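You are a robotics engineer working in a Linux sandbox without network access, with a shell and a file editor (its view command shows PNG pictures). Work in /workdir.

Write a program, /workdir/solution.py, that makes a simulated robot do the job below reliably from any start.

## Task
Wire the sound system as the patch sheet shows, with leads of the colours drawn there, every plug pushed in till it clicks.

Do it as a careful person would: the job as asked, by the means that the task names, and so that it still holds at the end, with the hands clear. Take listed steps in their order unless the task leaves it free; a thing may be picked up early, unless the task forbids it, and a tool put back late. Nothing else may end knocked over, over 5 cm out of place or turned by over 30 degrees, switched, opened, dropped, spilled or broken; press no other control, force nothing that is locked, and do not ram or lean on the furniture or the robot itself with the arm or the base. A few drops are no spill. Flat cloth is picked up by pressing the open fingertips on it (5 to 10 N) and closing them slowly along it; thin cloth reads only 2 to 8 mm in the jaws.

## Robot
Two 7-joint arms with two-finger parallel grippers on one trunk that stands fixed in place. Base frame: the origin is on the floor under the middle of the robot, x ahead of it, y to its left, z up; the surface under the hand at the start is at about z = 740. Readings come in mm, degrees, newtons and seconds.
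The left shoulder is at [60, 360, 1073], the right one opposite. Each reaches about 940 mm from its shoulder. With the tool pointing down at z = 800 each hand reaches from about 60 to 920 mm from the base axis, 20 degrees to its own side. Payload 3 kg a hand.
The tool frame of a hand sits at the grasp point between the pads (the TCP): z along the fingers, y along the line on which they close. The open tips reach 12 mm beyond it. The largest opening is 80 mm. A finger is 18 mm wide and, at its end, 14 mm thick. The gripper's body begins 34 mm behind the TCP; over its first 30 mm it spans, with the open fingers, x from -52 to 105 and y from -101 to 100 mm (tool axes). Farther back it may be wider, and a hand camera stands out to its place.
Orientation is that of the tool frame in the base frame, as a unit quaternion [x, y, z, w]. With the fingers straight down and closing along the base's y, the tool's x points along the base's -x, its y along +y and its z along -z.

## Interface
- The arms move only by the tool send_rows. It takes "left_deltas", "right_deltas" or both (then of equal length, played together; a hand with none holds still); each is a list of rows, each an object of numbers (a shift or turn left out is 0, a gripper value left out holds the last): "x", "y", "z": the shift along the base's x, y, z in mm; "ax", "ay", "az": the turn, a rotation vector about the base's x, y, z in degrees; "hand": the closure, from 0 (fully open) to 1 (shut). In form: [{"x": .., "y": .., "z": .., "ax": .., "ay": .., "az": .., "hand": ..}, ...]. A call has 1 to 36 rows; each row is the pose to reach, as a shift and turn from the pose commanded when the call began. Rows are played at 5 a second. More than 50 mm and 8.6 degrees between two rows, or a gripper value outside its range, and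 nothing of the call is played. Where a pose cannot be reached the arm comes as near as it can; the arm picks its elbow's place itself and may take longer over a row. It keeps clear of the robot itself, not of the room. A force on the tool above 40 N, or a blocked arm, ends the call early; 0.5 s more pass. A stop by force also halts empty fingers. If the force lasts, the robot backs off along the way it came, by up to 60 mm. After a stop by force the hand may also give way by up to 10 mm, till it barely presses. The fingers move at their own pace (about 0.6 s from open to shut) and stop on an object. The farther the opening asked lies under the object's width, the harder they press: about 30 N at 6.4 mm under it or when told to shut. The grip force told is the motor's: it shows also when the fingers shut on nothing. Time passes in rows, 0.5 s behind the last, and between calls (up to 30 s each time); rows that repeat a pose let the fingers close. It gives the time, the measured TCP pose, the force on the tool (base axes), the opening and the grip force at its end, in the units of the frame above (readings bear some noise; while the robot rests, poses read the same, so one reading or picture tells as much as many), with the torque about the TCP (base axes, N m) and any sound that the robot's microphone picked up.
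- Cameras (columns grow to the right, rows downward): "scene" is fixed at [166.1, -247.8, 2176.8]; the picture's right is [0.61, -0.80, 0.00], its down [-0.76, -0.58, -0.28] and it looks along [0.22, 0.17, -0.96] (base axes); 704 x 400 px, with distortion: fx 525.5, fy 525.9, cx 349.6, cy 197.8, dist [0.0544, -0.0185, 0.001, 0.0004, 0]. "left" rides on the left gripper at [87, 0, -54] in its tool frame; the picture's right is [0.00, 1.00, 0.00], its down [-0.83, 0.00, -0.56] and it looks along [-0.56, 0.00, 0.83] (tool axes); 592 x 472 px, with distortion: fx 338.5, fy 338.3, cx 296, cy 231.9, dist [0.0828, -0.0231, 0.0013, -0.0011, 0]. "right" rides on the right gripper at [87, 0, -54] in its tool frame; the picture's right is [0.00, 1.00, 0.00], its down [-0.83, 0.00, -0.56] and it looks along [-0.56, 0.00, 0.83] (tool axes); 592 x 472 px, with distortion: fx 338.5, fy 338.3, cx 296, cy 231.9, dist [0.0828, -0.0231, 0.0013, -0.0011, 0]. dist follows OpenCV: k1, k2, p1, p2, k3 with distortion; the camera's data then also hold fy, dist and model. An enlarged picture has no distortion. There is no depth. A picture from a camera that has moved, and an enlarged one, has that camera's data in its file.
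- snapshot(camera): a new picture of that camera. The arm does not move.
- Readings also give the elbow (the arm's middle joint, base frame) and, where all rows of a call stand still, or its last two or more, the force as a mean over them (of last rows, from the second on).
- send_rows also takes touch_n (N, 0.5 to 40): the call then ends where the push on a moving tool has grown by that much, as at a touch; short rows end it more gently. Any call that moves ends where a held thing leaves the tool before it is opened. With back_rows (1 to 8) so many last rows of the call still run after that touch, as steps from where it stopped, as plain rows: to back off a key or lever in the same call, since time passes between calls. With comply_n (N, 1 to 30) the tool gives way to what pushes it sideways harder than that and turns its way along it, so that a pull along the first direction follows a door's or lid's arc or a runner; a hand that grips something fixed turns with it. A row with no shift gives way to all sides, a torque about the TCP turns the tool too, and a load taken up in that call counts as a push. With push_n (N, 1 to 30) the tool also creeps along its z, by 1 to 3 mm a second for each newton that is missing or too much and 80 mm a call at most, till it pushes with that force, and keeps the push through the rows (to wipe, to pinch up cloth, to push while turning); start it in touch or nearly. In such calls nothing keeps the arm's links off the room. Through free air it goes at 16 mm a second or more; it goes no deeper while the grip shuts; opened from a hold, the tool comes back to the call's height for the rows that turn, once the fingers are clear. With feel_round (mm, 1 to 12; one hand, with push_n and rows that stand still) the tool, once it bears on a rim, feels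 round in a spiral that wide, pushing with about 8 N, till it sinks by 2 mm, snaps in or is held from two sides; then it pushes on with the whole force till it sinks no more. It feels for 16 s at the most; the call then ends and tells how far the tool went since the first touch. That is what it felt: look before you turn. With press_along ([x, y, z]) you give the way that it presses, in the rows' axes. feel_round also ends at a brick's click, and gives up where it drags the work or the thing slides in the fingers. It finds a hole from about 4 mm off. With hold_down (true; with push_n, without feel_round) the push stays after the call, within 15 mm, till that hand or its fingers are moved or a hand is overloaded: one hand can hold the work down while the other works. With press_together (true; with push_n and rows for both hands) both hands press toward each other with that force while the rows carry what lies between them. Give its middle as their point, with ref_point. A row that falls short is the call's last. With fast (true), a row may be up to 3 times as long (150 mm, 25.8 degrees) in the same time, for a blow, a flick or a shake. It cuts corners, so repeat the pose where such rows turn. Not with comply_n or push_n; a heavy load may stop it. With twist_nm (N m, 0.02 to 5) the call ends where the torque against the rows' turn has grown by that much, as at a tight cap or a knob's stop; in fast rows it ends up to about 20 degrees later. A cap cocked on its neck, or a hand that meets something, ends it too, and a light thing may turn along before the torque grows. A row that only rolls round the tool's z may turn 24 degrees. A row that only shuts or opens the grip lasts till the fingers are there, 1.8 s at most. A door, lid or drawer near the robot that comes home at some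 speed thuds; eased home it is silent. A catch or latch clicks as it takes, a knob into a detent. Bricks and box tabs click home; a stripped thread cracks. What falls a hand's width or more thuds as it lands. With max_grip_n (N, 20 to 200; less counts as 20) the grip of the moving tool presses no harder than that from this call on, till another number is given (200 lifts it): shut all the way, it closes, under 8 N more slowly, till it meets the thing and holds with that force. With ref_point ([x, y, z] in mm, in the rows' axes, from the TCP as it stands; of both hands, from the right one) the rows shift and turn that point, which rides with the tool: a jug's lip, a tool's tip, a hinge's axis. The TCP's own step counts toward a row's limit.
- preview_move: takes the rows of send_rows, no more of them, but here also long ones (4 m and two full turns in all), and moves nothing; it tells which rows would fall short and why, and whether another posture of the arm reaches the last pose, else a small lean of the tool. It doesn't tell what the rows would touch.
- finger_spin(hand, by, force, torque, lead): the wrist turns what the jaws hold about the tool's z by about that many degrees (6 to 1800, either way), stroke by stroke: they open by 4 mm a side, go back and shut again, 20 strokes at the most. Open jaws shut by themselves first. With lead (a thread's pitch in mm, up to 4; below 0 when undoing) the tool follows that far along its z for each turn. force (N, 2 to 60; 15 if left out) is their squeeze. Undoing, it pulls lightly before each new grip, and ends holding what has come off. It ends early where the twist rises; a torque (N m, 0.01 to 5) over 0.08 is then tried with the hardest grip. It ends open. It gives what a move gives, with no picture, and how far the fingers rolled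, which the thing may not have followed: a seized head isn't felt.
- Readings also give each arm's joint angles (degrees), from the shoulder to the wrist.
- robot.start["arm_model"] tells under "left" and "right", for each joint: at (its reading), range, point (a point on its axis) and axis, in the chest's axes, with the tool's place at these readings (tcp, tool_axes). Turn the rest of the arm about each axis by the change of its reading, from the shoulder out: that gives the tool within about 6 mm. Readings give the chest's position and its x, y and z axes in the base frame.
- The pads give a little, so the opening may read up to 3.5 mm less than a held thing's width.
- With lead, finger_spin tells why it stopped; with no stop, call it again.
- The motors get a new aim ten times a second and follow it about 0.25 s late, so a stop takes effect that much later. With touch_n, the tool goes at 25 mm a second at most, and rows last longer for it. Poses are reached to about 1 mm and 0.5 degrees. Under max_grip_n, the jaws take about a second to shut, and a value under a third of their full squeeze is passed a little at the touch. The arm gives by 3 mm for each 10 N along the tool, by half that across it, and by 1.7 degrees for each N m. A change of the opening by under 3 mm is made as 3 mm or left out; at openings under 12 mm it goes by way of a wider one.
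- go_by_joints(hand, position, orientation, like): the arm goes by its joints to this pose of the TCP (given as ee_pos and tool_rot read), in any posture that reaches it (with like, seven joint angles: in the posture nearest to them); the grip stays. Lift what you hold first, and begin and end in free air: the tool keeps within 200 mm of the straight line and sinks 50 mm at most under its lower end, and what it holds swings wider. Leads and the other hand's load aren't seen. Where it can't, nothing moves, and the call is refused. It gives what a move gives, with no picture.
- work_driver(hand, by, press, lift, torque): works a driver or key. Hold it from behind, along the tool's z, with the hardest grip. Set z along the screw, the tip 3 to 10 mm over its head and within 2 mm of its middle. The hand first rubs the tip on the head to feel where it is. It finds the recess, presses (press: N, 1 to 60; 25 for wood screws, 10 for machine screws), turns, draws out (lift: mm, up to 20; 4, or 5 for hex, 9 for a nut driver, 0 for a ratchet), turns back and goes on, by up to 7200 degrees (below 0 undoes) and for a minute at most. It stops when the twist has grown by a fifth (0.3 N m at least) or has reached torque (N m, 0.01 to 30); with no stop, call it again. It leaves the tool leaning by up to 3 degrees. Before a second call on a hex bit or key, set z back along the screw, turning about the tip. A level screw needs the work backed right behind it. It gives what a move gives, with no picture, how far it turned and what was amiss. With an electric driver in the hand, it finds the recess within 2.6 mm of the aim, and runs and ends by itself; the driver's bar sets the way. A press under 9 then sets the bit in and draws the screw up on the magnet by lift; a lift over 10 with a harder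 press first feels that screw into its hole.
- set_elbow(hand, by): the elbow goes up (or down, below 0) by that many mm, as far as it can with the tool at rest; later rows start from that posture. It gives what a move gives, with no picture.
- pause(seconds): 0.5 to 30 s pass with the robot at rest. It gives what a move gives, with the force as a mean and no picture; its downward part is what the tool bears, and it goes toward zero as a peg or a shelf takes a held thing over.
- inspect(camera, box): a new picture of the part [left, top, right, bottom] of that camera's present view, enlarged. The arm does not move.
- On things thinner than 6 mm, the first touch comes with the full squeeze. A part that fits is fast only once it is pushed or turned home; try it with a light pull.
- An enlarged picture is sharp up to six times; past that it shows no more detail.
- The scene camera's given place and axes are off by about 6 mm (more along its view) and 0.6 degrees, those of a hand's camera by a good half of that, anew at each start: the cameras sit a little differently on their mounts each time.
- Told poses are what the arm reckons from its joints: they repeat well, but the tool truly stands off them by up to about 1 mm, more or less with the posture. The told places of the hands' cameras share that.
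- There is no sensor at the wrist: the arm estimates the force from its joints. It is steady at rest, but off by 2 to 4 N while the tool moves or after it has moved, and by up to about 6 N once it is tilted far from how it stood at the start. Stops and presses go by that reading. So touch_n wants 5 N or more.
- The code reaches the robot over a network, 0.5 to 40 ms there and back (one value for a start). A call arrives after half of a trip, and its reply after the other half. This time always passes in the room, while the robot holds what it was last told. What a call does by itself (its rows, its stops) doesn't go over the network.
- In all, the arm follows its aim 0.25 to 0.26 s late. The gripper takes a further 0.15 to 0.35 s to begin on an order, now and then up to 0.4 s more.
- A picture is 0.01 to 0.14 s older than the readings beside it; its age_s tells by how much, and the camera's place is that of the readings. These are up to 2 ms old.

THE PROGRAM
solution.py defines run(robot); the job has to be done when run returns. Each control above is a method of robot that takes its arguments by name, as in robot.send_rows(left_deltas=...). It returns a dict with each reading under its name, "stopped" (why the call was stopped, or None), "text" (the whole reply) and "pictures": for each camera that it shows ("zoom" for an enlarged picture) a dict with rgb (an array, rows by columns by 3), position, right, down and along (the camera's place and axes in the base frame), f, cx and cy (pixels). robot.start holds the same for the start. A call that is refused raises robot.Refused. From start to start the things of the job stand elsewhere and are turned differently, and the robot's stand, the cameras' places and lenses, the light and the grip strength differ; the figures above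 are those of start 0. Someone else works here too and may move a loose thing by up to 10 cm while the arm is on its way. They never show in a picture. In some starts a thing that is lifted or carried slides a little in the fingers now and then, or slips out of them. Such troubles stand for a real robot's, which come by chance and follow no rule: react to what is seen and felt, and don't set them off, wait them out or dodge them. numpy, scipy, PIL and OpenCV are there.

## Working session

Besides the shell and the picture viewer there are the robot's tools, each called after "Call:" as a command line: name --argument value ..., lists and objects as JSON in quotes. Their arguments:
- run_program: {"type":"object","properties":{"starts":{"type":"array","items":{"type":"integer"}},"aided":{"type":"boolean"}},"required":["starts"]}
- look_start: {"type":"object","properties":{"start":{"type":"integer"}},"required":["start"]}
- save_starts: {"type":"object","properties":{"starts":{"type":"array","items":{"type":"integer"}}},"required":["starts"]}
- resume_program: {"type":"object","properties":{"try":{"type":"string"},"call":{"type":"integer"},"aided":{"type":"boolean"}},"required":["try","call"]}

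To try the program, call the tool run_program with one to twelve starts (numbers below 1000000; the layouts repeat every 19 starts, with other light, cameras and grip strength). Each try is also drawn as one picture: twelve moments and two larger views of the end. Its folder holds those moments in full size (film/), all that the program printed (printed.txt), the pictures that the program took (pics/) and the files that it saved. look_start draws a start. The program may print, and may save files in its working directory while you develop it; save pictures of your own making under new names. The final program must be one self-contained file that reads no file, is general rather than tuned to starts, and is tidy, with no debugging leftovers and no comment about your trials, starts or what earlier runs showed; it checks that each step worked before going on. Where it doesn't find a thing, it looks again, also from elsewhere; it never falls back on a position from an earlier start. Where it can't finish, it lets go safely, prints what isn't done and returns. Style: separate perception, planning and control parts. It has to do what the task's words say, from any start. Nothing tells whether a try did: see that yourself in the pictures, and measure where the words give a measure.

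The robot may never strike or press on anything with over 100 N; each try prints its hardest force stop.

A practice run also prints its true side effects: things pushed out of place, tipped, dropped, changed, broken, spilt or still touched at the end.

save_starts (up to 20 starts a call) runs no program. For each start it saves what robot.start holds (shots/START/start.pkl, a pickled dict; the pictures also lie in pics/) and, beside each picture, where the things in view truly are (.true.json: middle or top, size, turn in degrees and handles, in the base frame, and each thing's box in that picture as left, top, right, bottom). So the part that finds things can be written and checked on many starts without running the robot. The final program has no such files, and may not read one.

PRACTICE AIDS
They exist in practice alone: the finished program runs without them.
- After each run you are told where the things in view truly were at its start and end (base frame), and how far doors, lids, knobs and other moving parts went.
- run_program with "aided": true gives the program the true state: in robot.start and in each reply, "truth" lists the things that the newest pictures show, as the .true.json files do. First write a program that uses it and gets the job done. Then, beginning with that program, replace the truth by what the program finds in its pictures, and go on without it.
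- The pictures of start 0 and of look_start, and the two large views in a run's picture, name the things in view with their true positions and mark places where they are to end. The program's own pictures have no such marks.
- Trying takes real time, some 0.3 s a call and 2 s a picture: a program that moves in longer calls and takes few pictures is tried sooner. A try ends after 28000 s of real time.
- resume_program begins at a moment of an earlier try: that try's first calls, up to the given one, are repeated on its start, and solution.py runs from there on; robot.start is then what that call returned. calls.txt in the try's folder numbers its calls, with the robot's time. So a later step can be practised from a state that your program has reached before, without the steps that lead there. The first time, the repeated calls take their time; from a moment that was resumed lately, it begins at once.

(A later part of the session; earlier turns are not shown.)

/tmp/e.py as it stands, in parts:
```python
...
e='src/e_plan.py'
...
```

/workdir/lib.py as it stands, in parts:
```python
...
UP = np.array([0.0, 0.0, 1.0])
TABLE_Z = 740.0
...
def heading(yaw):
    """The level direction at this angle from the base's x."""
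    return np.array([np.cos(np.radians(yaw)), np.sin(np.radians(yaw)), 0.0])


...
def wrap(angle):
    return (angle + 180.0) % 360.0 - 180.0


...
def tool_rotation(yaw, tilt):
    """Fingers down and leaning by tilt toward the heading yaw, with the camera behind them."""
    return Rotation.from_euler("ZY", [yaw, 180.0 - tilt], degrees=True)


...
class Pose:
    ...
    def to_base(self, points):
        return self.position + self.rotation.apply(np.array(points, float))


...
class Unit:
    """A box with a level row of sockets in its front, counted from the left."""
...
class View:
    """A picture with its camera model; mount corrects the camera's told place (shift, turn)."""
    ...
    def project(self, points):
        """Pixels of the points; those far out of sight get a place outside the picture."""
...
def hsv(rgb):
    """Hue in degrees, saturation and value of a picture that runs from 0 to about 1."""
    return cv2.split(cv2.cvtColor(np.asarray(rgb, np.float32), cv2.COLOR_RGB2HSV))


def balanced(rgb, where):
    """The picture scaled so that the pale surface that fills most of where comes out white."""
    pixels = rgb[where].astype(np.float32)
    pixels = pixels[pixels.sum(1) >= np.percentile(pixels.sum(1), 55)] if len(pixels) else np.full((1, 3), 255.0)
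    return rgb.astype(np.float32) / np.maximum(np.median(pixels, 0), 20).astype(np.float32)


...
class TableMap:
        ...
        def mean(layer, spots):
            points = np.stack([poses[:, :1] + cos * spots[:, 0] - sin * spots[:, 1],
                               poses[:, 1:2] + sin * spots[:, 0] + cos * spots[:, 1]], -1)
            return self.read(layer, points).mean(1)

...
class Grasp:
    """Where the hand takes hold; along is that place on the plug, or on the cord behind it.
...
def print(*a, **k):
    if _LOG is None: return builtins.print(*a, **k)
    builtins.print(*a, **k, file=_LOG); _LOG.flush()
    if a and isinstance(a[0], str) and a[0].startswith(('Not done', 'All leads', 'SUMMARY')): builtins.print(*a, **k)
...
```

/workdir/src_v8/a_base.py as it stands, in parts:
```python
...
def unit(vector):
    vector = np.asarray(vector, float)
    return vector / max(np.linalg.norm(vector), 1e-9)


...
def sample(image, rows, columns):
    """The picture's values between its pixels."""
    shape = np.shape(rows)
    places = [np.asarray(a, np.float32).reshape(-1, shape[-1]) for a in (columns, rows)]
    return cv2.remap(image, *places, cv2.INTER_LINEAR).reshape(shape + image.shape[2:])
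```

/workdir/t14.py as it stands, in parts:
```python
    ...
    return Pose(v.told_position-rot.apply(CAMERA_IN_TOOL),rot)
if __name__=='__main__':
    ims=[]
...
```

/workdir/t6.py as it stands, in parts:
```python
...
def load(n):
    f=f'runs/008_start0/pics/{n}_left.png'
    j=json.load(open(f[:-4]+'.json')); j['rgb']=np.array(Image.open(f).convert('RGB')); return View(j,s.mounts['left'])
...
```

```bash
cd /workdir && python3 build.py lib && cat > t21.py <<'E'
import pickle,glob,numpy as np
from lib import *
out=[]
for f in sorted(glob.glob('runs/*/d*_held.pkl')):
    d=pickle.load(open(f,'rb'))
    if 'grasp' not in d or 'hues' not in d or 'label' not in d: continue
    try:
        pose=Pose(d['pose'][0],Rotation.from_quat(d['pose'][1])); g=d['grasp']; u=Unit(*d['units'][d['label'][0]])
        along=g[4]
    except Exception as e: continue
    height=g[0][2]-TABLE_Z-8
    tr=None
    T=[t for t in (d.get('truth') or []) if t['name']=='jack plug']
    want=pose.position+(12-along)*heading(u.yaw)-height*UP
    if T:
        t=min(T,key=lambda t:np.linalg.norm(np.array(t['centre'])-want))
        if np.linalg.norm(np.array(t['centre'])-want)<22 and 'tilt' in t: tr=(np.array(t['centre'],float),t['yaw'],t['tilt'])
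    lab=d['label']
    colour={(0,1):0,(0,2):0,(1,0):0,(1,1):0,(1,2):1,(1,3):1,(2,0):1,(2,1):1}.get(lab,2)
    out.append(dict(f=f,picture=d['picture'],mount=d['mount'],pose=d['pose'],grasp=g,unit=d['units'][lab[0]],label=lab,hues=d['hues'],colour=colour,truth=tr,plugged=d['plugged']))
pickle.dump(out,open('held.pkl','wb'))
print(len(out),sum(o['truth'] is not None for o in out)); print(out[-1]['hues'],out[-1]['plugged'],out[-1]['truth'],out[-1]['grasp'],out[-1]['mount'])
import collections
print(collections.Counter(int(o['truth'][2]) for o in out if o['truth'] is not None).most_common())
print(collections.Counter(round(o['grasp'][2]) for o in out), collections.Counter(round(o['grasp'][4]) for o in out),collections.Counter(round(o['grasp'][0][2]) for o in out))
E
python3 t21.py; cat src/e_plan.py | sed -n 1,140p
```

```text
1552 458
[141.31732177734375, 46.52885437011719, 267.2591857910156] {(0, 2): 0, (1, 1): 0, (1, 0): 0, (0, 1): 0, (1, 2): 1, (3, 1): 2, (1, 4): 2, (1, 5): 2, (3, 2): 2, (2, 0): 1, (2, 1): 1} (array([648., 192., 786.]), -90.0, 90) (array([ 480.37, -118.78,  754.6 ]), -80.0, 12, 28, -2) [-0.83 -2.32  2.66  0.07  0.05  0.36]
[(90, 242), (91, 63), (89, 16), (92, 15), (101, 11), (95, 10), (97, 9), (104, 9), (100, 8), (93, 7), (99, 7), (88, 6), (94, 6), (96, 6), (102, 6), (98, 6), (103, 5), (105, 4), (86, 4), (85, 2), (106, 2), (81, 2), (107, 2), (110, 2), (121, 1), (84, 1), (82, 1), (87, 1), (83, 1), (111, 1), (112, 1), (108, 1)]
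Counter({12: 1528, 16: 24}) Counter({-2: 1290, -5: 106, -8: 86, 2: 70}) Counter({754: 1082, 755: 463, 756: 5, 757: 1, 753: 1})
# ----------------------------------------------------------------------------------------------
# Planning
# ----------------------------------------------------------------------------------------------

BARREL_GRIP_Z = TABLE_Z + 14.5
CORD_GRIP_Z = TABLE_Z + 13.6
CORD_DROP_Z = TABLE_Z + 40.0  # a cord that is let go lower down may spring up onto a finger's pad
CORD_OPENING = 14.0
LOOSE_OPENING = 32.0          # lets a barrel through, however it lies
FINGER_THICKNESS = 14.0
FINGERTIP = 13.0              # below the TCP


@dataclass
class Grasp:
    """Where the hand takes hold; along is that place on the plug, or on the cord behind it.

    Under raised cords the shut fingers come down at a gate, a shift from there, and slide in at
    the height hover, which pushes the cords aside.
    """
    position: np.ndarray
    yaw: float
    tilt: float
    opening: float
    along: float = 0.0
    hover: float = 0.0
    gate: np.ndarray = field(default_factory=lambda: np.zeros(3))

    def pose(self):
        return Pose(self.position, tool_rotation(self.yaw, self.tilt))


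class Reach:
    """Which poses the arms reach with ease."""

    def __init__(self, start):
        self.chest, axes = np.array(start["chest position"]), np.array(start["chest axes"])
        self.shoulders = {hand: self.chest + np.array(start["arm_model"][hand]["point"][1]) @ axes for hand in HANDS}

    def strain(self, hand, *poses):
        """0 in the middle of the arm's range and 1 at its end, for the worst of the poses.

        From a low pose the wrist has to rise past the shoulder, and so comes nearer to it. There it may
        flip over, the sooner the more the fingers lean outward.
        """
        def stretch(arm, axis):
            return np.linalg.norm(arm - 88.0 * unit(arm - (arm @ axis) * axis))

        strains = []
        for pose in poses:
            axis = pose.rotation.apply(UP)
            arm = pose.position - 207.0 * axis - self.shoulders[hand]
            twist = wrap(yaw_of(-pose.rotation.apply([1.0, 0, 0])) - yaw_of(arm) - 20.0)
            across = (pose.position - self.shoulders[hand]) @ unit(self.chest - self.shoulders[hand])
            near = stretch(arm - min(arm[2], 0.0) * UP, axis) - 80.0 * max(axis @ heading(yaw_of(arm)), 0.0)
            strains += [(stretch(arm, axis) - 465.0) / 235.0, (360.0 - near) / 150.0, abs(twist) / 125.0,
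                        (across - 270.0) / 350.0]
        return max(strains)

    def from_shoulders(self, places):
        """How far the places lie from the nearer shoulder, seen from above."""
        return np.min([np.linalg.norm(places[..., :2] - self.shoulders[hand][:2], axis=-1) for hand in HANDS], 0)

    def best_hand(self, *poses):
        return min(HANDS, key=lambda hand: self.strain(hand, *poses))

    def reaches(self, *poses):
        return self.strain(self.best_hand(*poses), *poses) < 1.0

    def first_within(self, hand, poses):
        """The first of the poses that the hand reaches, or else the easiest."""
        return min(poses, key=lambda pose: max(self.strain(hand, pose), 1.0))


def hand_underside(opening):
    """Points on the lower faces of the gripper's body, its camera and its fingers, in the tool frame."""
    inner = opening / 2
    faces = [(-30, 30, 0, 50, -34), (-22, 22, 50, 102, -34), (-52, -25, 0, 16, -44), (70, 105, 0, 22, -43),
             (-9, 9, inner, inner + FINGER_THICKNESS, 12), (-11, 11, inner, inner + 26, -15)]
    points = np.concatenate([np.insert(grid(np.linspace(x0, x1, 7), np.r_[np.arange(y0, y1, 5.0), y1]), 2, z, axis=1)
                             for x0, x1, y0, y1, z in faces])
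    return np.r_[points, points * [1, -1, 1]]


def meets_units(pose, opening, units, plugged):
    """Whether the hand, come down from above, would meet a unit or a plug that is in."""
    points = pose.to_base(hand_underside(opening))
    for number, box in enumerate(units):
        left, before, height = box.front().left(points), box.front().before(points), points[:, 2] - box.middle[2]
        if np.any((before < 4) & (np.abs(left) < box.half_width() + 4) & (points[:, 2] < TABLE_Z + UNIT_HEIGHT + 3)):
            return True
        for index in (index for owner, index in plugged if owner == number):
            aside = np.abs(left - box.front().left(box.socket(index)))
            for length, half_width, top in ((35.5, 10, 9), (46, 6, 3), (62, 5, -8)):
                if np.any((before < length) & (aside < half_width) & (height < top)):
                    return True
    return False


class Surroundings:
    """One plug, its cord and what else may be in the way of the fingers there."""

    def __init__(self, relief, lead, row, units, plugged):
        self.row, self.units, self.plugged = row, units, plugged
        table, self.plug = relief.lying(), lead.plugs[0]
        plugs = [plug for colour in range(len(table.tints)) for plug in table.find_plugs(colour)]
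        same = [plug for plug in plugs if plug.colour == self.plug.colour
                and np.linalg.norm(plug.position - self.plug.position) < 14]
        self.lies_flat, self.plug = bool(same), (same + [self.plug])[0]
        self.cord, self.clear_views = relief.course(lead, self.lies_flat)
        bare = grid(np.r_[BOOT_END_AT:-BARREL_HALF, BARREL_HALF:TIP_AT], np.arange(-3.0, 3.1))
        others = relief.others(self.plug, self.cord)
        others = np.concatenate([others, over_barrel(self.plug, others)] + [
            plug.point(*bare.T) - TABLE_Z * UP for plug in plugs if plug is not self.plug])
        own = beside(resampled(self.cord, 1.0), np.arange(-2.0, 2.1))
        self.points = np.r_[others, own.reshape(-1, 3)]         # one for each square mm
        self.along = np.r_[np.full(len(others), -np.inf), BOOT_END_AT - np.arange(len(own)).repeat(5)]

    def _areas(self, grasp, among, box, shifts=np.zeros((1, 2))):
        """The area of these points in a box (back, ahead, half width) round the grasp, for each shift of it."""
        tips = grasp.position[2] - TABLE_Z - FINGERTIP
        among = among & (np.abs(self.along - grasp.along) > 80) & (self.points[:, 2] > tips - 5.5)
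        along, across = local(self.points[among], grasp.position, grasp.yaw)
        near = np.hypot(along, across) < np.abs(box).sum() + np.linalg.norm(shifts, axis=1).max()
        along, across = along[near] - shifts[:, :1], across[near] - shifts[:, 1:]
        return ((along > box[0]) & (along < box[1]) & (np.abs(across) < box[2])).sum(1)

    def _under_fingers(self, grasp, among):
        return self._areas(grasp, among, (-12, 13, grasp.opening / 2 + FINGER_THICKNESS + 2.5))[0]

    def _find_gate(self, grasp, hover, length):
        """Gives the grasp a way in and out if it needs one; length is how far the load sticks out ahead.

        Returns the area of what is still in the way.
        """
        height = self.points[:, 2]
        stuck = (height < hover + 3) | (self.row.before(self.points) < 60)
        everything, load = np.full(len(height), True), (0, length, 9)
        blocked = self._under_fingers(grasp, stuck)
        pushed = self._under_fingers(grasp, ~stuck) + self._areas(grasp, everything, load)[0]
```

```bash
cd /workdir && cat > t22.py <<'E'
import pickle,numpy as np,sys
from lib import *
D=pickle.load(open('held.pkl','rb'))
rng=np.random.default_rng(int(sys.argv[1]))
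tilted=[d for d in D if d['truth'] is not None and abs(d['truth'][2]-90)>5]
pick=[D[i] for i in rng.choice(len(D),16,replace=False)]+[tilted[i] for i in rng.choice(len(tilted),8,replace=False)]
ims=[]
for d in pick:
    v=View(d['picture'],d['mount']); pose=Pose(d['pose'][0],Rotation.from_quat(d['pose'][1]))
    c=v.project(pose.position).round().astype(int)
    where=np.zeros(v.rgb.shape[:2],bool); where[:200]=True
    im=cv2.GaussianBlur(balanced(v.rgb,where),(0,0),1.5)
    h,s,val=hsv(im)
    t=np.clip((32-np.abs(wrap(h-d['hues'][d['colour']])))/12,0,1)*np.clip((s-0.15)/0.25,0,1)
    r0=min(c[1]-90,v.rgb.shape[0]-190)
    sl=np.s_[r0:r0+190,c[0]-52:c[0]+53]
    a=(np.clip(im[sl],0,1)**0.5*255).astype(np.uint8)[...,::-1]; b=cv2.cvtColor((t[sl]*255).astype(np.uint8),cv2.COLOR_GRAY2BGR)
    x=np.ascontiguousarray(np.hstack([a,b])); cv2.putText(x,d['f'][5:22]+' '+str(d['truth'] and d['truth'][2]),(2,10),0,.35,(0,255,255),1); ims.append(x)
cv2.imwrite('v/m.png',cv2.resize(np.vstack([np.hstack(ims[i:i+6]) for i in range(0,24,6)]),None,fx=1.2,fy=1.2))
E
python3 t22.py 0
```

```text
(no output)
```

View /workdir/v/m.png

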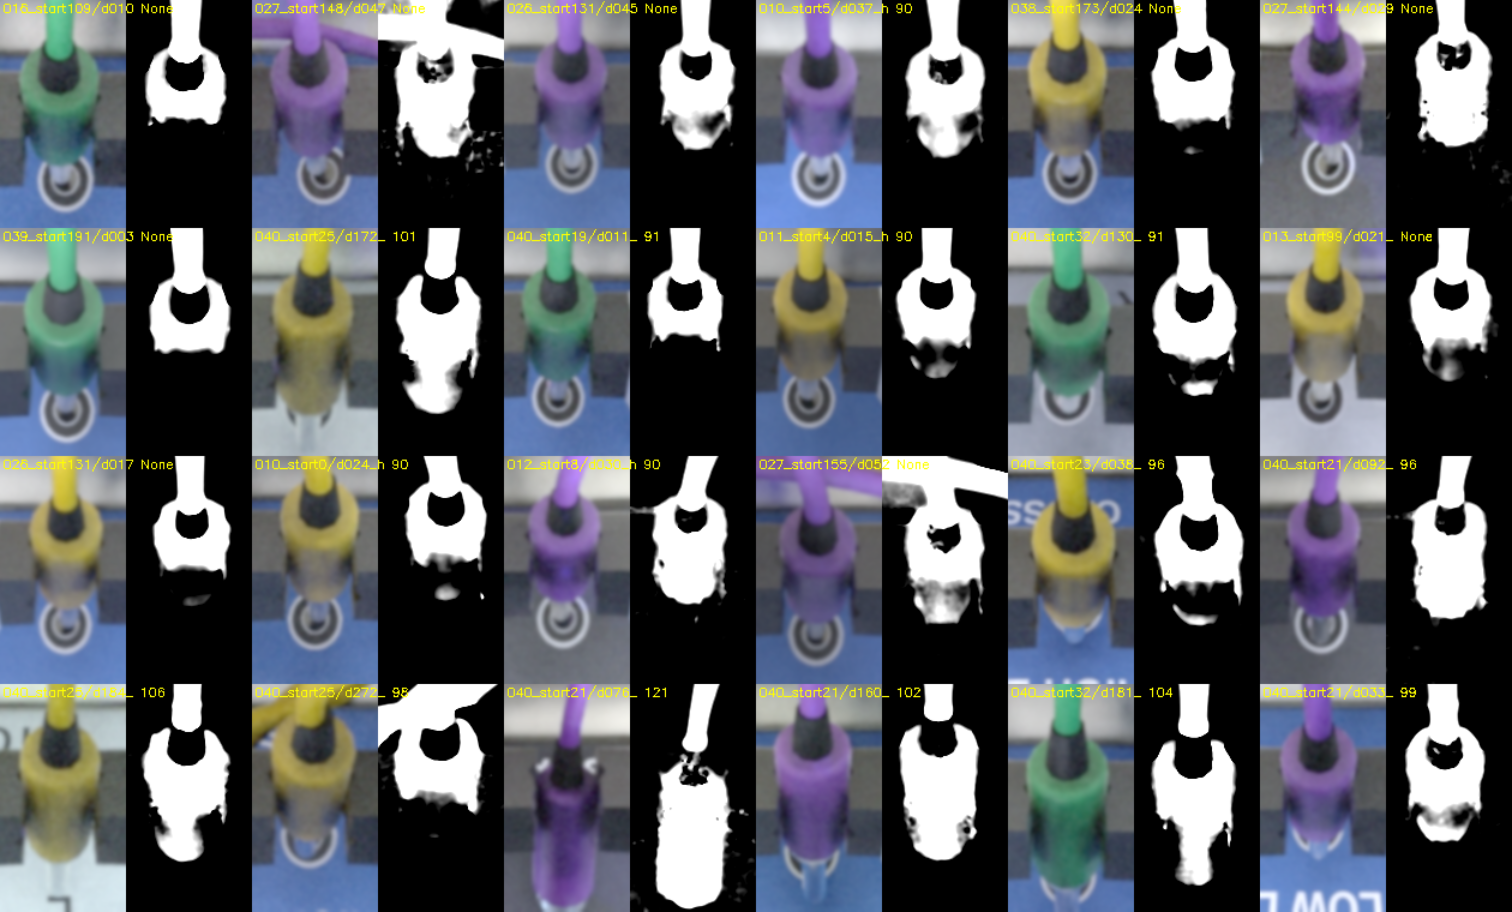

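```bash
cd /workdir && cat > hv.py <<'E'
import pickle,numpy as np,sys
from lib import *
import lib
np.set_printoptions(precision=2,suppress=True,linewidth=200)
D=pickle.load(open('held.pkl','rb'))
def setup(d):
    v=View(d['picture'],d['mount']); pose=Pose(d['pose'][0],Rotation.from_quat(d['pose'][1])); g=Grasp(*d['grasp']); 
    # the plug's frame if it sits as gripped: origin at the barrel's middle, x toward the tip
    rot=pose.rotation*tool_rotation(0,g.tilt).inv()
    frame=Pose(pose.position,rot); height=g.position[2]-TABLE_Z-8
    return v,pose,g,Pose(frame.to_base([-g.along,0,-height]),rot)
def truth_in(d,frame):
    c,yaw,tilt=d['truth']
    pitch=tilt-90 if yaw<0 else 90-tilt
    way=heading(Unit(*d['unit']).yaw)
    axis=np.cos(np.radians(pitch))*way+np.sin(np.radians(pitch))*UP
    mid=frame.rotation.inv().apply(c-12*axis-frame.position); ax=frame.rotation.inv().apply(axis)
    return mid,np.degrees(np.arcsin(ax[2]))
def circle(x,r,a0=0,a1=360,n=40):
    a=np.radians(np.linspace(a0,a1,n)); return np.c_[np.full(n,x),r*np.sin(a),r*np.cos(a)]
def crop(d,mid,pitch,S=3,text=''):
    v,pose,g,fr=setup(d)
    c=v.project(pose.position).round().astype(int); r0=min(c[1]-90,v.rgb.shape[0]-170); c0=c[0]-42
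    im=v.rgb[r0:r0+170,c0:c0+84].astype(np.float32); im=(np.clip(im/np.percentile(im,97),0,1)**0.6*255).astype(np.uint8)[...,::-1]
    im=cv2.resize(im,None,fx=S,fy=S,interpolation=cv2.INTER_CUBIC)
    R=Rotation.from_euler('y',-pitch,degrees=True)
    for pts in (circle(-15,8),circle(15,8,-80,80),circle(-15,4.5,-90,90,14),circle(-25,2.5,-90,90,9),circle(49,3.2,-90,90,9)):
        for p in v.project(fr.to_base(mid+R.apply(pts))): cv2.circle(im,(int((p[0]-c0+.5)*S),int((p[1]-r0+.5)*S)),1,(0,0,255),-1)
    cv2.putText(im,d['f'][5:22],(2,10),0,.4,(0,255,255),1); cv2.putText(im,text,(2,24),0,.4,(0,255,255),1)
    return im
def sheet(ims,n=6):
    ims=list(ims)
    while len(ims)%n: ims.append(ims[0]*0)
    cv2.imwrite('v/m.png',np.vstack([np.hstack(ims[i:i+n]) for i in range(0,len(ims),n)]))
if __name__=='__main__':
    T=[d for d in D if d['truth'] is not None]
    rng=np.random.default_rng(1)
    tilted=[d for d in T if abs(d['truth'][2]-90)>5]
    ims=[]
    for d in [T[i] for i in rng.choice(len(T),7,replace=False)]+[tilted[i] for i in rng.choice(len(tilted),5,replace=False)]:
        mid,p=truth_in(d,setup(d)[3]); ims.append(crop(d,mid,p,text=f'{mid.round(1)} {p:.0f}'))
    sheet(ims)
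    A=np.array([np.r_[truth_in(d,setup(d)[3])] for d in T]); m=np.abs(A[:,3])<2
    print(A[m].mean(0),A[m].std(0),m.sum()); print(A[~m][np.argsort(A[~m][:,3])])
E
python3 hv.py | head -120
```

```text
[-1.35 -0.1   0.13  0.11] [1.44 0.53 0.37 0.57] 362
[[-3.04  0.09  2.6  -8.74]
 [-0.44 -0.36  2.99 -8.71]
 [ 0.72 -0.06  1.87 -7.95]
 [-3.25 -0.31 -0.86 -7.34]
 [-1.33  0.32  1.36 -7.17]
 [ 2.27 -0.81  0.95 -6.05]
 [-1.19 -0.27  1.44 -5.52]
 [-0.63  0.64  2.74 -5.17]
 [-0.55 -0.23  1.34 -4.93]
 [ 1.35 -0.87  1.89 -4.86]
 [-2.98 -0.5   1.03 -4.1 ]
 [-0.46  0.04  2.94 -4.05]
 [-1.97 -0.19  2.43 -4.05]
 [ 0.91 -0.35  0.83 -3.06]
 [-2.59 -0.27  2.43 -3.05]
 [-0.66  0.55  2.02 -2.71]
 [-0.4  -0.12  0.52 -2.06]
 [ 0.11  0.13  0.98  2.07]
 [-0.19  0.15 -0.62  2.07]
 [ 3.63  0.37 -0.3   2.18]
 [ 1.63  0.99 -0.52  3.07]
 [-1.06 -0.38  0.08  3.18]
 [ 0.34  0.04  0.18  3.18]
 [-1.16  0.25 -0.04  4.06]
 [-2.19  0.33 -0.15  4.71]
 [-1.87  0.12  1.15  4.83]
 [ 1.22  0.6   0.63  5.13]
 [-1.73 -0.2  -0.74  5.18]
 [-0.52  0.36  0.95  6.18]
 [-1.64  0.14  0.92  6.33]
 [-2.03 -0.59  1.93  6.83]
 [-2.31  1.61 -1.26  7.07]
 [-2.61  0.81  1.53  7.07]
 [ 0.68  1.08  1.57  7.28]
 [ 1.04 -0.45  1.84  7.45]
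 [ 0.41  1.11  1.66  7.52]
 [ 5.53  0.43  1.74  7.75]
 [-1.49  0.77  1.83  7.83]
 [ 1.01  0.89  1.93  7.94]
 [-0.59  0.69  1.63  8.18]
 [-0.92 -0.64  2.21  8.55]
 [-0.66 -0.89  2.32  8.83]
 [-0.94 -0.08  1.82  9.06]
 [ 1.15 -0.53  2.13  9.07]
 [-2.14 -0.11  2.82  9.18]
 [-0.7   1.11  2.7   9.37]
 [-0.94  1.12  2.01  9.83]
 [ 0.77 -0.25  2.41  9.83]
 [-0.7   1.64  1.79  9.9 ]
 [-0.52  0.17  1.91  9.94]
 [-0.95  1.53  2.64 10.  ]
 [ 0.9  -0.36  2.23 10.18]
 [-0.48  1.8   1.92 10.41]
 [-1.53  1.12  2.07 10.41]
 [-2.52  0.3   2.31 10.48]
 [-0.97  0.25  2.12 10.52]
 [ 1.01 -0.42  1.79 10.71]
 [-0.71  0.93  2.6  10.71]
 [ 0.01  0.43  2.7  10.82]
 [-1.65 -0.02  2.45 10.86]
 [-0.58 -0.2   3.21 10.94]
 [-0.38 -0.31  3.01 10.94]
 [ 3.21  0.75  2.51 11.06]
 [-0.18  0.19  2.81 11.07]
 [ 0.32 -0.34  2.22 11.07]
 [-0.15 -0.61  2.26 11.13]
 [-1.47 -0.67  2.83 11.18]
 [-0.35 -0.39  2.7  11.83]
 [-1.94 -0.55  2.41 11.94]
 [-0.74 -0.72  2.51 11.95]
 [-1.34  0.08  2.71 12.02]
 [-5.63  0.01  2.5  12.13]
 [ 0.97  0.85  2.35 12.7 ]
 [-0.2   0.39  4.49 12.9 ]
 [-0.8  -0.23  2.3  12.94]
 [ 0.36  0.05  2.45 12.99]
 [ 0.44 -0.62  2.71 13.18]
 [-2.55  0.47  2.89 13.24]
 [-0.06 -0.5   2.59 13.71]
 [-0.75  0.25  2.69 13.83]
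 [-3.55 -0.3   3.2  13.83]
 [-1.05 -0.03  3.39 13.83]
 [-1.96 -0.03  3.18 13.9 ]
 [-0.65 -0.05  3.3  13.94]
 [-1.15  0.29  2.4  13.95]
 [-1.33  0.08  2.98 13.96]
 [-4.59  0.19  3.65 13.99]
 [-4.54 -0.52  3.4  14.02]
 [-2.24 -0.45  3.2  14.03]
 [-0.07  0.03  3.05 14.11]
 [-2.42  0.04  3.58 14.48]
 [-0.31  0.54  4.07 14.82]
 [-3.53 -0.27  3.01 15.32]
 [-1.94  0.54  2.89 15.94]
 [-2.27  0.03  3.19 17.02]
 [ 7.41  0.3   8.2  30.94]]
```

View /workdir/v/m.png

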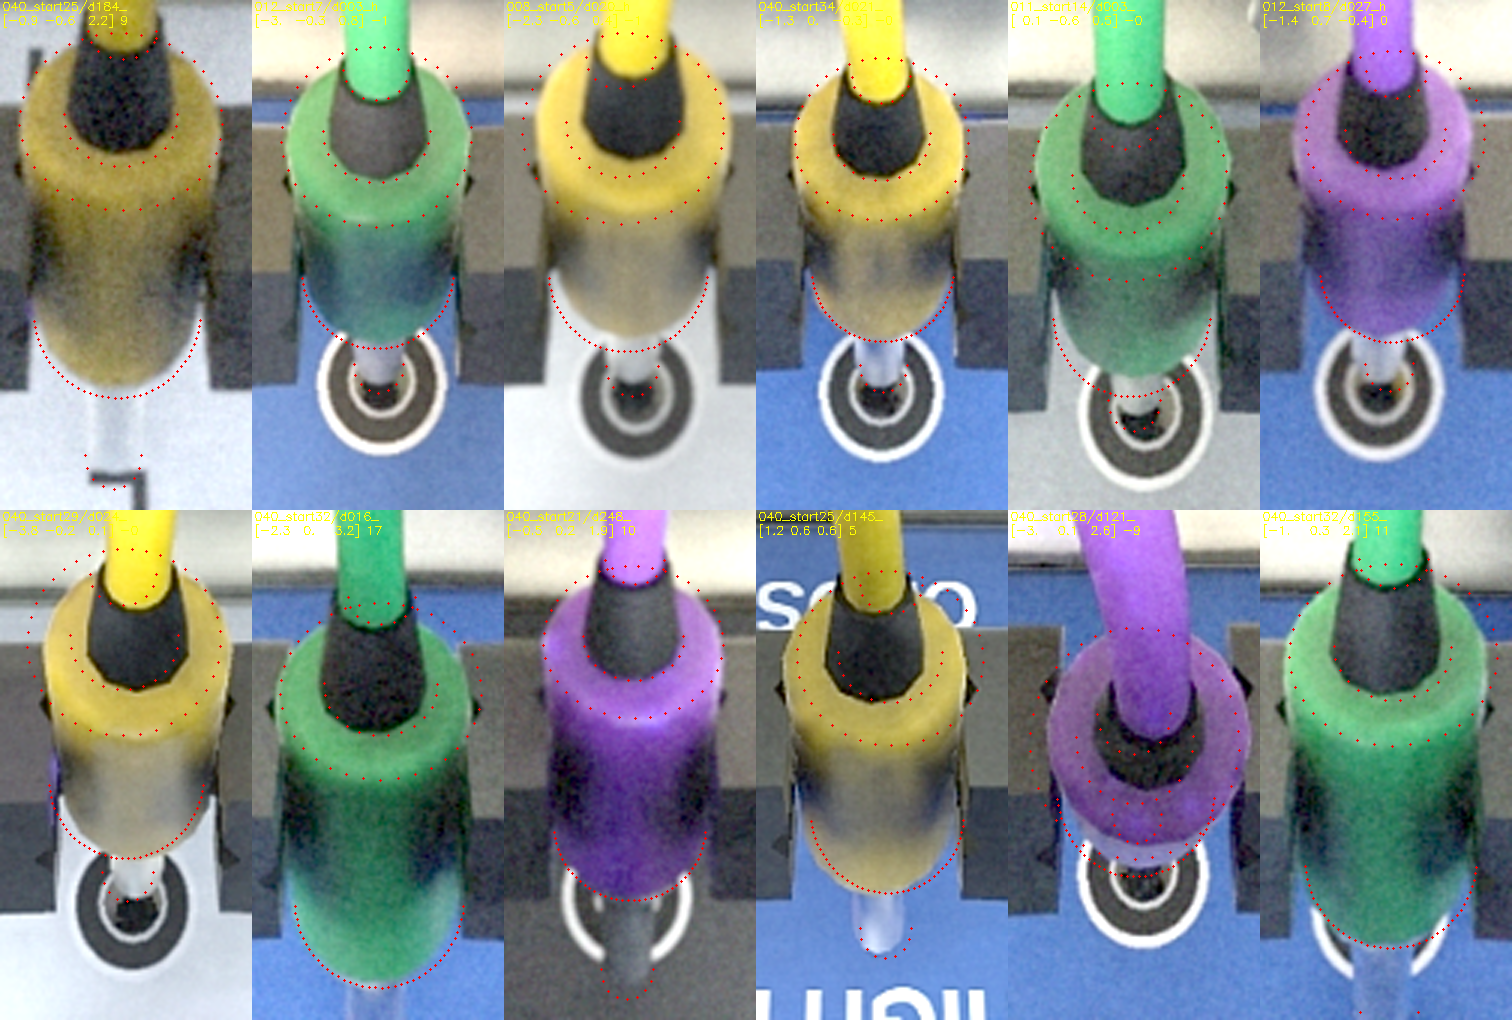

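```bash
cd /workdir && cat > hfit.py <<'E'
from hv import *
def plug_in_hand(view, frame, hue):
    tone = np.log(cv2.GaussianBlur(view.rgb.astype(np.float32), (0, 0), 1.0) + 4.0)
    own = cv2.cvtColor(np.float32([[[hue, 1, 1]]]), cv2.COLOR_HSV2RGB)[0, 0]
    own = unit(own - own.mean())
    def edge(poses, along, radius, angles):
        angles = np.radians(angles)
        rim = np.stack([np.sin(angles), np.cos(angles)], -1) * (radius + np.array([-0.55, 0.55]))[:, None, None]
        cos, sin = (f(np.radians(poses[:, 3, None, None])) for f in (np.cos, np.sin))
        offsets = np.stack(np.broadcast_arrays(along * cos - rim[..., 1] * sin, rim[..., 0], along * sin + rim[..., 1] * cos), -1)
        px = view.project(frame.position + (poses[:, None, None, :3] + offsets) @ frame.rotation.as_matrix().T).reshape(len(poses), -1, 2)
        c = sample(tone, px[..., 1], px[..., 0]).reshape(len(poses), 2, -1, 3)
        return c[:, 0] - c[:, 1]
    def parts(poses):
        arc = np.linspace(-70, 70, 9)
        rear = np.clip(edge(poses, -15, P['rr'], np.r_[100:141:10, -100:-141:-10]) @ own, 0, P['c1']).mean(1) / P['c1']
        boot = np.clip(-edge(poses, -15, P['rb'], 1.3 * arc) @ own, 0, P['c1']).mean(1) / P['c1']
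        cord = np.clip(edge(poses, -25, 2.5, arc) @ own, 0, P['c1']).mean(1) / P['c1']
        d = edge(poses, P['xf'], P['rf'], 0.8 * arc)
        front = 0.5 * np.clip(d @ own, -P['c2'], P['c2']).mean(1) / P['c2'] + 0.5 * np.minimum(np.linalg.norm(d, axis=-1), P['c3']).mean(1) / P['c3']
        return np.c_[rear, boot, cord, front]
    def score(poses):
        return parts(poses).sum(1) - P['ps'] * ((poses[:, 0] + 1) ** 2)
    poses = np.array([(x, y, z + 0.15 * p, p) for x in (-6, -1, 4) for y in (-1, 0, 1) for z in np.arange(-5, 5.1, 0.5) for p in np.arange(-16, 34.0, 1.5)])
    moves = np.array(list(itertools.product((0, -1, 1), repeat=4))) @ np.array([[1.5, 0, -0.7, 0], [0, 0.4, 0, 0], [0, 0, 0.3, 0], [0, 0, 0.15, 1.0]])
    for size in (1, 1, 0.5, 0.5, 0):
        s = score(poses)
        best = poses[np.argsort(-s)[:12]]
        poses = (best[:, None] + size * moves).reshape(-1, 4)
    return best[0], s.max(), parts(best[:1])[0]
P = dict(rr=7.7, rb=4.3, xf=14.5, rf=7.6, c1=0.6, c2=0.25, c3=0.6, ps=0.003)
def one(i):
    d = D[i]; v, pose, g, fr = setup(d)
    b, s, p = plug_in_hand(v, fr, d['hues'][d['colour']])
    t = np.r_[truth_in(d, fr)] if d['truth'] is not None else np.full(4, np.nan)
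    return np.r_[b, s, p, t]
if __name__ == '__main__':
    import multiprocessing as mp, time
    cv2.setNumThreads(1)
    for a in sys.argv[2:]:
        k, val = a.split('='); P[k] = float(val)
    I = [i for i, d in enumerate(D) if d['truth'] is not None or sys.argv[1] == 'all']
    t0 = time.time()
    with mp.Pool(2) as p: R = np.array(p.map(one, I))
    print(time.time() - t0)
    pickle.dump((I, R), open('hfit.pkl', 'wb'))
    tip = lambda a: a[:, 2] + 49 * np.sin(np.radians(a[:, 3]))
    T = R[~np.isnan(R[:, 9])]; e = T[:, :4] - T[:, 9:]; et = tip(T[:, :4]) - tip(T[:, 9:])
    for name, m in (('level', np.abs(T[:, 12]) < 2), ('tilted', np.abs(T[:, 12]) >= 2)):
        print(name, m.sum(), 'mean', np.median(e[m], 0), 'sd', e[m].std(0), 'tip', np.percentile(et[m], [0, 1, 5, 50, 95, 99, 100]), 'score', np.percentile(T[m, 4], [0, 5, 50]))
    U = R[np.isnan(R[:, 9])]
    if len(U): print('unaided tip', np.percentile(tip(U), [0, .5, 1, 5, 50, 95, 99, 99.5, 100]), 'score', np.percentile(U[:, 4], [0, 1, 5, 50]))
E
OMP_NUM_THREADS=1 OPENBLAS_NUM_THREADS=1 python3 hfit.py truth
```

```text
28.6280198097229
level 362 mean [ 1.96  0.27 -0.87  1.06] sd [1.6  1.12 0.76 0.88] tip [-12.69  -2.37  -1.22   0.1    1.11   1.4    1.81] score [1.6  2.34 2.91]
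tilted 96 mean [ 1.57 -0.55 -0.6   1.23] sd [1.94 1.01 0.95 2.33] tip [-8.75 -5.   -0.95  0.23  2.6   5.08  5.83] score [2.   2.32 2.74]
```

```bash
cd /workdir && OMP_NUM_THREADS=1 OPENBLAS_NUM_THREADS=1 python3 hfit.py all && cat > t23.py <<'E'
from hv import *
I,R=pickle.load(open('hfit.pkl','rb'))
tip = lambda a: a[:, 2] + 49 * np.sin(np.radians(a[:, 3]))
e=tip(R[:,:4])-np.nan_to_num(tip(R[:,9:]))
o=np.argsort(-np.abs(e))[int(sys.argv[1]):][:12]
for k in o: print(D[I[k]]['f'],e[k].round(1),R[k])
sheet([crop(D[I[k]],R[k,:3],R[k,3],text=f'e{e[k]:.1f} p{R[k,3]:.0f}/{R[k,12]:.0f} s{R[k,4]:.2f}') for k in o])
E
python3 t23.py 0
```

```text
101.86044454574585
level 362 mean [ 1.96  0.27 -0.87  1.06] sd [1.6  1.12 0.76 0.88] tip [-12.69  -2.37  -1.22   0.1    1.11   1.4    1.81] score [1.6  2.34 2.91]
tilted 96 mean [ 1.57 -0.55 -0.6   1.23] sd [1.94 1.01 0.95 2.33] tip [-8.75 -5.   -0.95  0.23  2.6   5.08  5.83] score [2.   2.32 2.74]
unaided tip [-15.24  -4.69  -2.52  -0.83   0.36   1.98  10.43  12.72  17.36] score [1.76 2.   2.21 2.78]
runs/016_start108/d043_held.pkl 17.4 [-1.    1.2  -0.2  21.    1.76  0.61  0.06  0.14  0.94   nan   nan   nan   nan]
runs/038_start175/d045_held.pkl -15.2 [  1.    -1.    -5.05 -12.     2.14   0.13   0.65   0.98   0.39    nan    nan    nan    nan]
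runs/040_start28/d064_held.pkl 14.8 [ 0.5   1.    2.58 14.5   2.81  0.51  0.39  0.94  0.97   nan   nan   nan   nan]
runs/026_start129/d034_held.pkl -13.7 [ -1.75   0.6   -0.62 -15.5    2.52   0.33   0.59   0.96   0.64    nan    nan    nan    nan]
runs/040_start28/d059_held.pkl 13.6 [ 0.5   1.2   2.6  13.    2.7   0.47  0.35  0.91  0.98   nan   nan   nan   nan]
runs/040_start28/d092_held.pkl 13.6 [ 1.25  1.6   2.17 13.5   2.73  0.39  0.41  0.97  0.97   nan   nan   nan   nan]
runs/040_start28/d106_held.pkl 13.4 [ 2.    1.2   2.78 12.5   2.63  0.41  0.32  0.96  0.97   nan   nan   nan   nan]
runs/040_start28/d082_held.pkl 13.0 [ 1.25  1.2   2.38 12.5   2.83  0.48  0.49  0.91  0.96   nan   nan   nan   nan]
runs/011_start2/d026_held.pkl -12.7 [ 1.25  1.4  -4.9  -9.    3.64  0.99  0.98  0.99  0.7  -2.42  0.44  0.3  -0.21]
runs/040_start28/d166_held.pkl 12.4 [ 2.    1.4   1.82 12.5   2.77  0.58  0.39  0.91  0.92   nan   nan   nan   nan]
runs/027_start140/d026_held.pkl -12.2 [  7.    -1.     0.03 -14.5    3.41   0.76   0.89   0.98   0.98    nan    nan    nan    nan]
runs/017_start110/d033_held.pkl 12.2 [-1.75  1.2   5.78  7.5   2.91  0.62  0.48  0.95  0.86   nan   nan   nan   nan]
```

View /workdir/v/m.png

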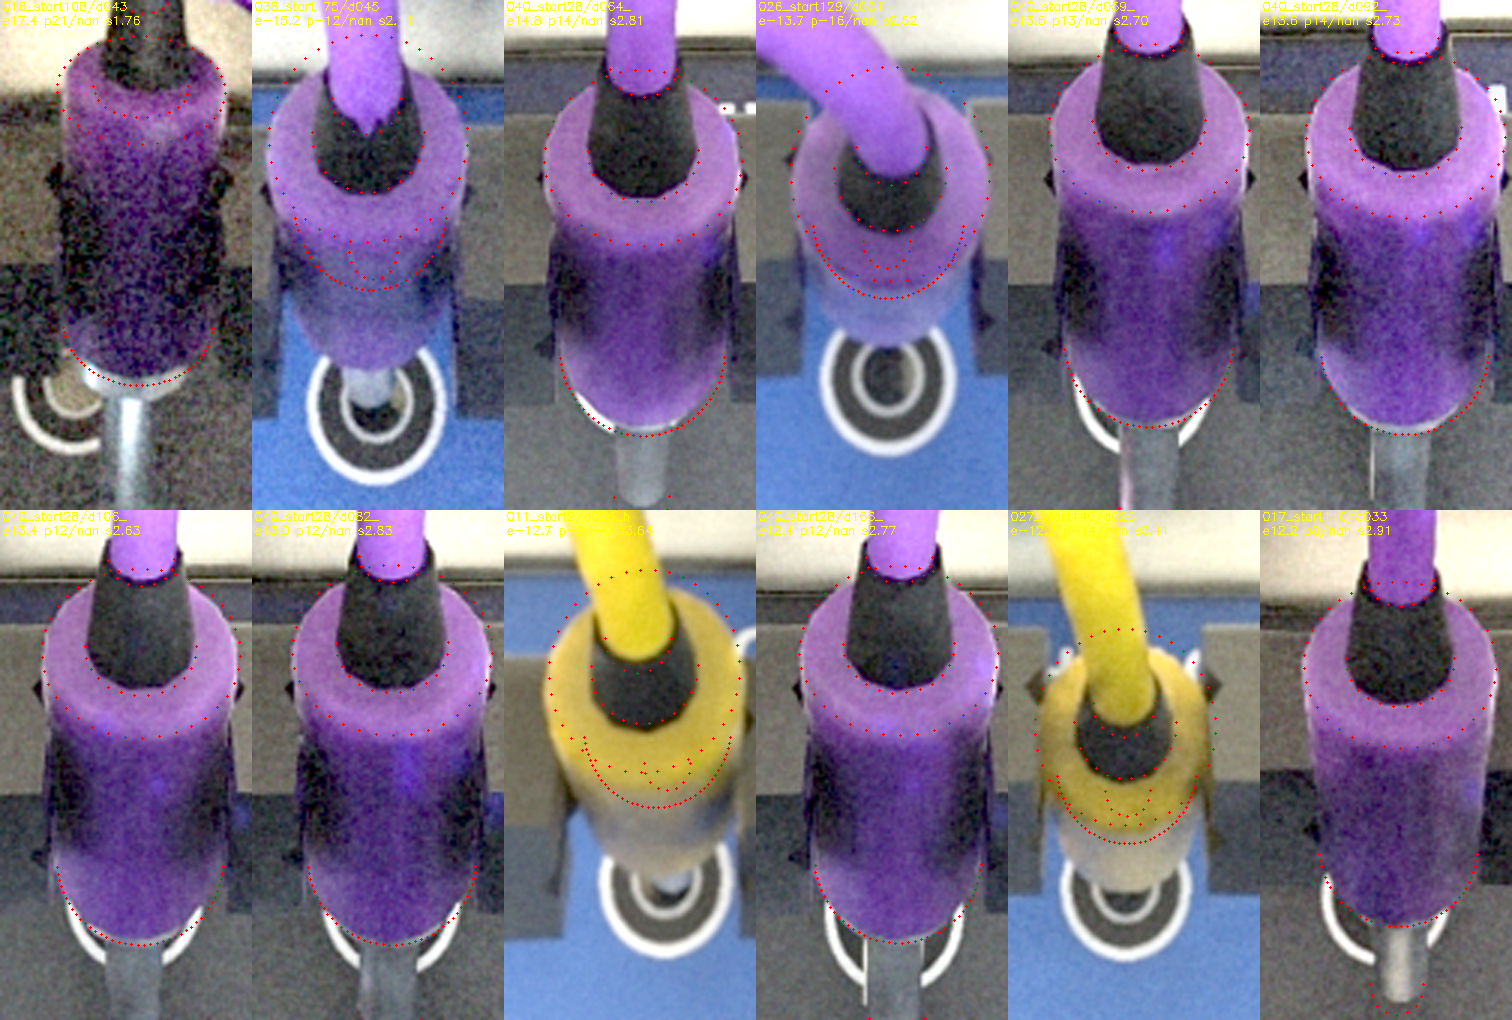

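```bash
cd /workdir && cat > hfit.py <<'E'
from hv import *
def plug_in_hand(view, frame, hue):
    tone = np.log(cv2.GaussianBlur(view.rgb.astype(np.float32), (0, 0), P['blur']) + 4.0)
    own = cv2.cvtColor(np.float32([[[hue, 1, 1]]]), cv2.COLOR_HSV2RGB)[0, 0]
    own = unit(own - own.mean())
    def edge(poses, along, radius, angles):
        angles = np.radians(angles)
        rim = np.stack([np.sin(angles), np.cos(angles)], -1) * (radius + np.array([-P['w'], P['w']]))[:, None, None]
        cos, sin = (f(np.radians(poses[:, 3, None, None])) for f in (np.cos, np.sin))
        offsets = np.stack(np.broadcast_arrays(along * cos - rim[..., 1] * sin, rim[..., 0], along * sin + rim[..., 1] * cos), -1)
        px = view.project(frame.position + (poses[:, None, None, :3] + offsets) @ frame.rotation.as_matrix().T).reshape(len(poses), -1, 2)
        c = sample(tone, px[..., 1], px[..., 0]).reshape(len(poses), 2, -1, 3)
        return c[:, 0] - c[:, 1]
    def parts(poses):
        arc = np.linspace(-70, 70, 9)
        rear = np.tanh(edge(poses, P['xr'], P['rr'], np.r_[90:141:10, -90:-141:-10]) @ own / P['c1']).mean(1)
        boot = np.tanh(-edge(poses, -15, P['rb'], 1.3 * arc) @ own / P['c1']).mean(1)
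        cord = np.tanh(edge(poses, -25, P['rc'], arc) @ own / P['c1']).mean(1)
        d = edge(poses, P['xf'], P['rf'], 0.8 * arc)
        front = P['wo'] * np.tanh(d @ own / P['c2']).mean(1) + P['wg'] * np.tanh(np.linalg.norm(d, axis=-1) / P['c3']).mean(1)
        return np.c_[rear, boot, cord, front]
    def score(poses):
        return parts(poses).sum(1) - P['ps'] * ((poses[:, 0] + 1) ** 2) - P['pp'] * np.abs(poses[:, 3]) - P['pn'] * np.maximum(-poses[:, 3], 0)
    poses = np.array([(x, y, z + 0.15 * p, p) for x in (-6, -1, 4) for y in (-1, 0, 1) for z in np.arange(-5, 5.1, 0.5) for p in np.arange(-15, 34.0, 1.5)])
    moves = np.array(list(itertools.product((0, -1, 1), repeat=4))) @ np.array([[1.5, 0, -0.7, 0], [0, 0.4, 0, 0], [0, 0, 0.3, 0], [0, 0, 0.15, 1.0]])
    for size in (1, 1, 0.5, 0.5, 0):
        s = score(poses)
        best = poses[np.argsort(-s)[:12]]
        poses = (best[:, None] + size * moves).reshape(-1, 4)
    return best[0], s.max(), parts(best[:1])[0]
P = dict(xr=-14.3, rr=8, rb=4.2, rc=2.5, xf=14.3, rf=7.8, c1=0.5, c2=0.25, c3=0.5, ps=0.003, pp=0.005, pn=0.015, wo=0.3, wg=0.9, w=0.5, blur=1.0)
def one(i):
    d = D[i]; v, pose, g, fr = setup(d)
    b, s, p = plug_in_hand(v, fr, d['hues'][d['colour']])
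    t = np.r_[truth_in(d, fr)] if d['truth'] is not None else np.full(4, np.nan)
    return np.r_[b, s, p, t]
if __name__ == '__main__':
    import multiprocessing as mp, time
    cv2.setNumThreads(1)
    for a in sys.argv[2:]:
        k, val = a.split('='); P[k] = float(val)
    I = [i for i, d in enumerate(D) if d['truth'] is not None or (sys.argv[1] == 'all' and '040_' not in d['f'])]
    t0 = time.time()
    with mp.Pool(2) as p: R = np.array(p.map(one, I))
    print(sys.argv[2:], round(time.time() - t0))
    pickle.dump((I, R), open('hfit.pkl', 'wb'))
    tip = lambda a: a[:, 2] + 49 * np.sin(np.radians(a[:, 3]))
    T = R[~np.isnan(R[:, 9])]; e = T[:, :4] - T[:, 9:]; et = tip(T[:, :4]) - tip(T[:, 9:])
    for name, m in (('level', np.abs(T[:, 12]) < 2), ('tilted', np.abs(T[:, 12]) >= 2)):
        print(name, m.sum(), 'mean', np.median(e[m], 0), 'sd', e[m].std(0), 'tip', np.percentile(et[m], [0, 1, 5, 50, 95, 99, 100]), 'score', np.percentile(T[m, 4], [0, 5, 50]))
    U = R[np.isnan(R[:, 9])]
    if len(U): print('unaided tip', np.percentile(tip(U), [0, .5, 1, 5, 50, 95, 99, 99.5, 100]), 'score', np.percentile(U[:, 4], [0, 1, 5, 50]), (np.abs(tip(U))>3).sum())
E
export OMP_NUM_THREADS=1 OPENBLAS_NUM_THREADS=1; python3 hfit.py all; python3 t23.py 0
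```

```text
[] 84
level 362 mean [ 1.84  0.28 -0.93  0.67] sd [1.39 1.13 0.61 0.51] tip [-3.16 -2.15 -1.49 -0.35  0.45  0.83  1.16] score [1.63 2.39 2.92]
tilted 96 mean [ 1.68 -0.55 -0.67  0.96] sd [1.65 1.02 0.78 1.99] tip [-5.5  -2.22 -0.82  0.04  1.99  4.5   5.54] score [1.89 2.32 2.72]
unaided tip [-5.32 -3.78 -2.77 -1.15 -0.04  1.25  3.8   4.95 19.99] score [1.71 2.08 2.26 2.81] 25
runs/016_start108/d043_held.pkl 20.0 [ 1.25  1.8  -1.88 26.5   1.71  0.52  0.3   0.08  0.95   nan   nan   nan   nan]
runs/017_start110/d033_held.pkl 12.5 [-2.5   1.2   6.12  7.5   2.82  0.58  0.53  0.77  0.98   nan   nan   nan   nan]
runs/016_start113/d020_held.pkl 9.9 [7.75 0.4  4.33 6.5  2.68 0.34 0.75 0.91 0.95  nan  nan  nan  nan]
runs/038_start165/d041_held.pkl 6.7 [-1.   -0.8   0.75  7.    2.48  0.55  0.36  0.65  0.96   nan   nan   nan   nan]
runs/017_start110/d195_held.pkl 5.7 [2.   1.4  0.12 6.5  2.51 0.57 0.36 0.74 0.89  nan  nan  nan  nan]
runs/012_start15/d029_held.pkl 5.5 [-1.    1.    0.87  3.5   2.32  0.49  0.14  0.8   0.91 -0.63  0.64  2.74 -5.17]
runs/040_start25/d259_held.pkl -5.5 [ 0.5  -0.8   0.93 -3.5   3.42  0.82  0.83  0.95  0.9  -1.16  0.25 -0.04  4.06]
runs/019_start118/d115_held.pkl -5.3 [-3.25 -0.6   1.07 -7.5   2.74  0.62  0.58  0.72  0.98   nan   nan   nan   nan]
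runs/026_start129/d029_held.pkl 5.2 [-1.75  0.4   0.47  5.5   2.43  0.56  0.19  0.75  0.97   nan   nan   nan   nan]
runs/025_start118/d017_held.pkl -4.9 [-0.25 -0.8   0.63 -6.5   2.74  0.54  0.55  0.77  1.01   nan   nan   nan   nan]
runs/019_start118/d101_held.pkl -4.9 [ 0.5  -0.6   1.05 -7.    2.32  0.36  0.5   0.74  0.86   nan   nan   nan   nan]
runs/026_start129/d034_held.pkl -4.9 [-0.25  0.8   1.9  -8.    2.18  0.38  0.43  0.76  0.77   nan   nan   nan   nan]
```

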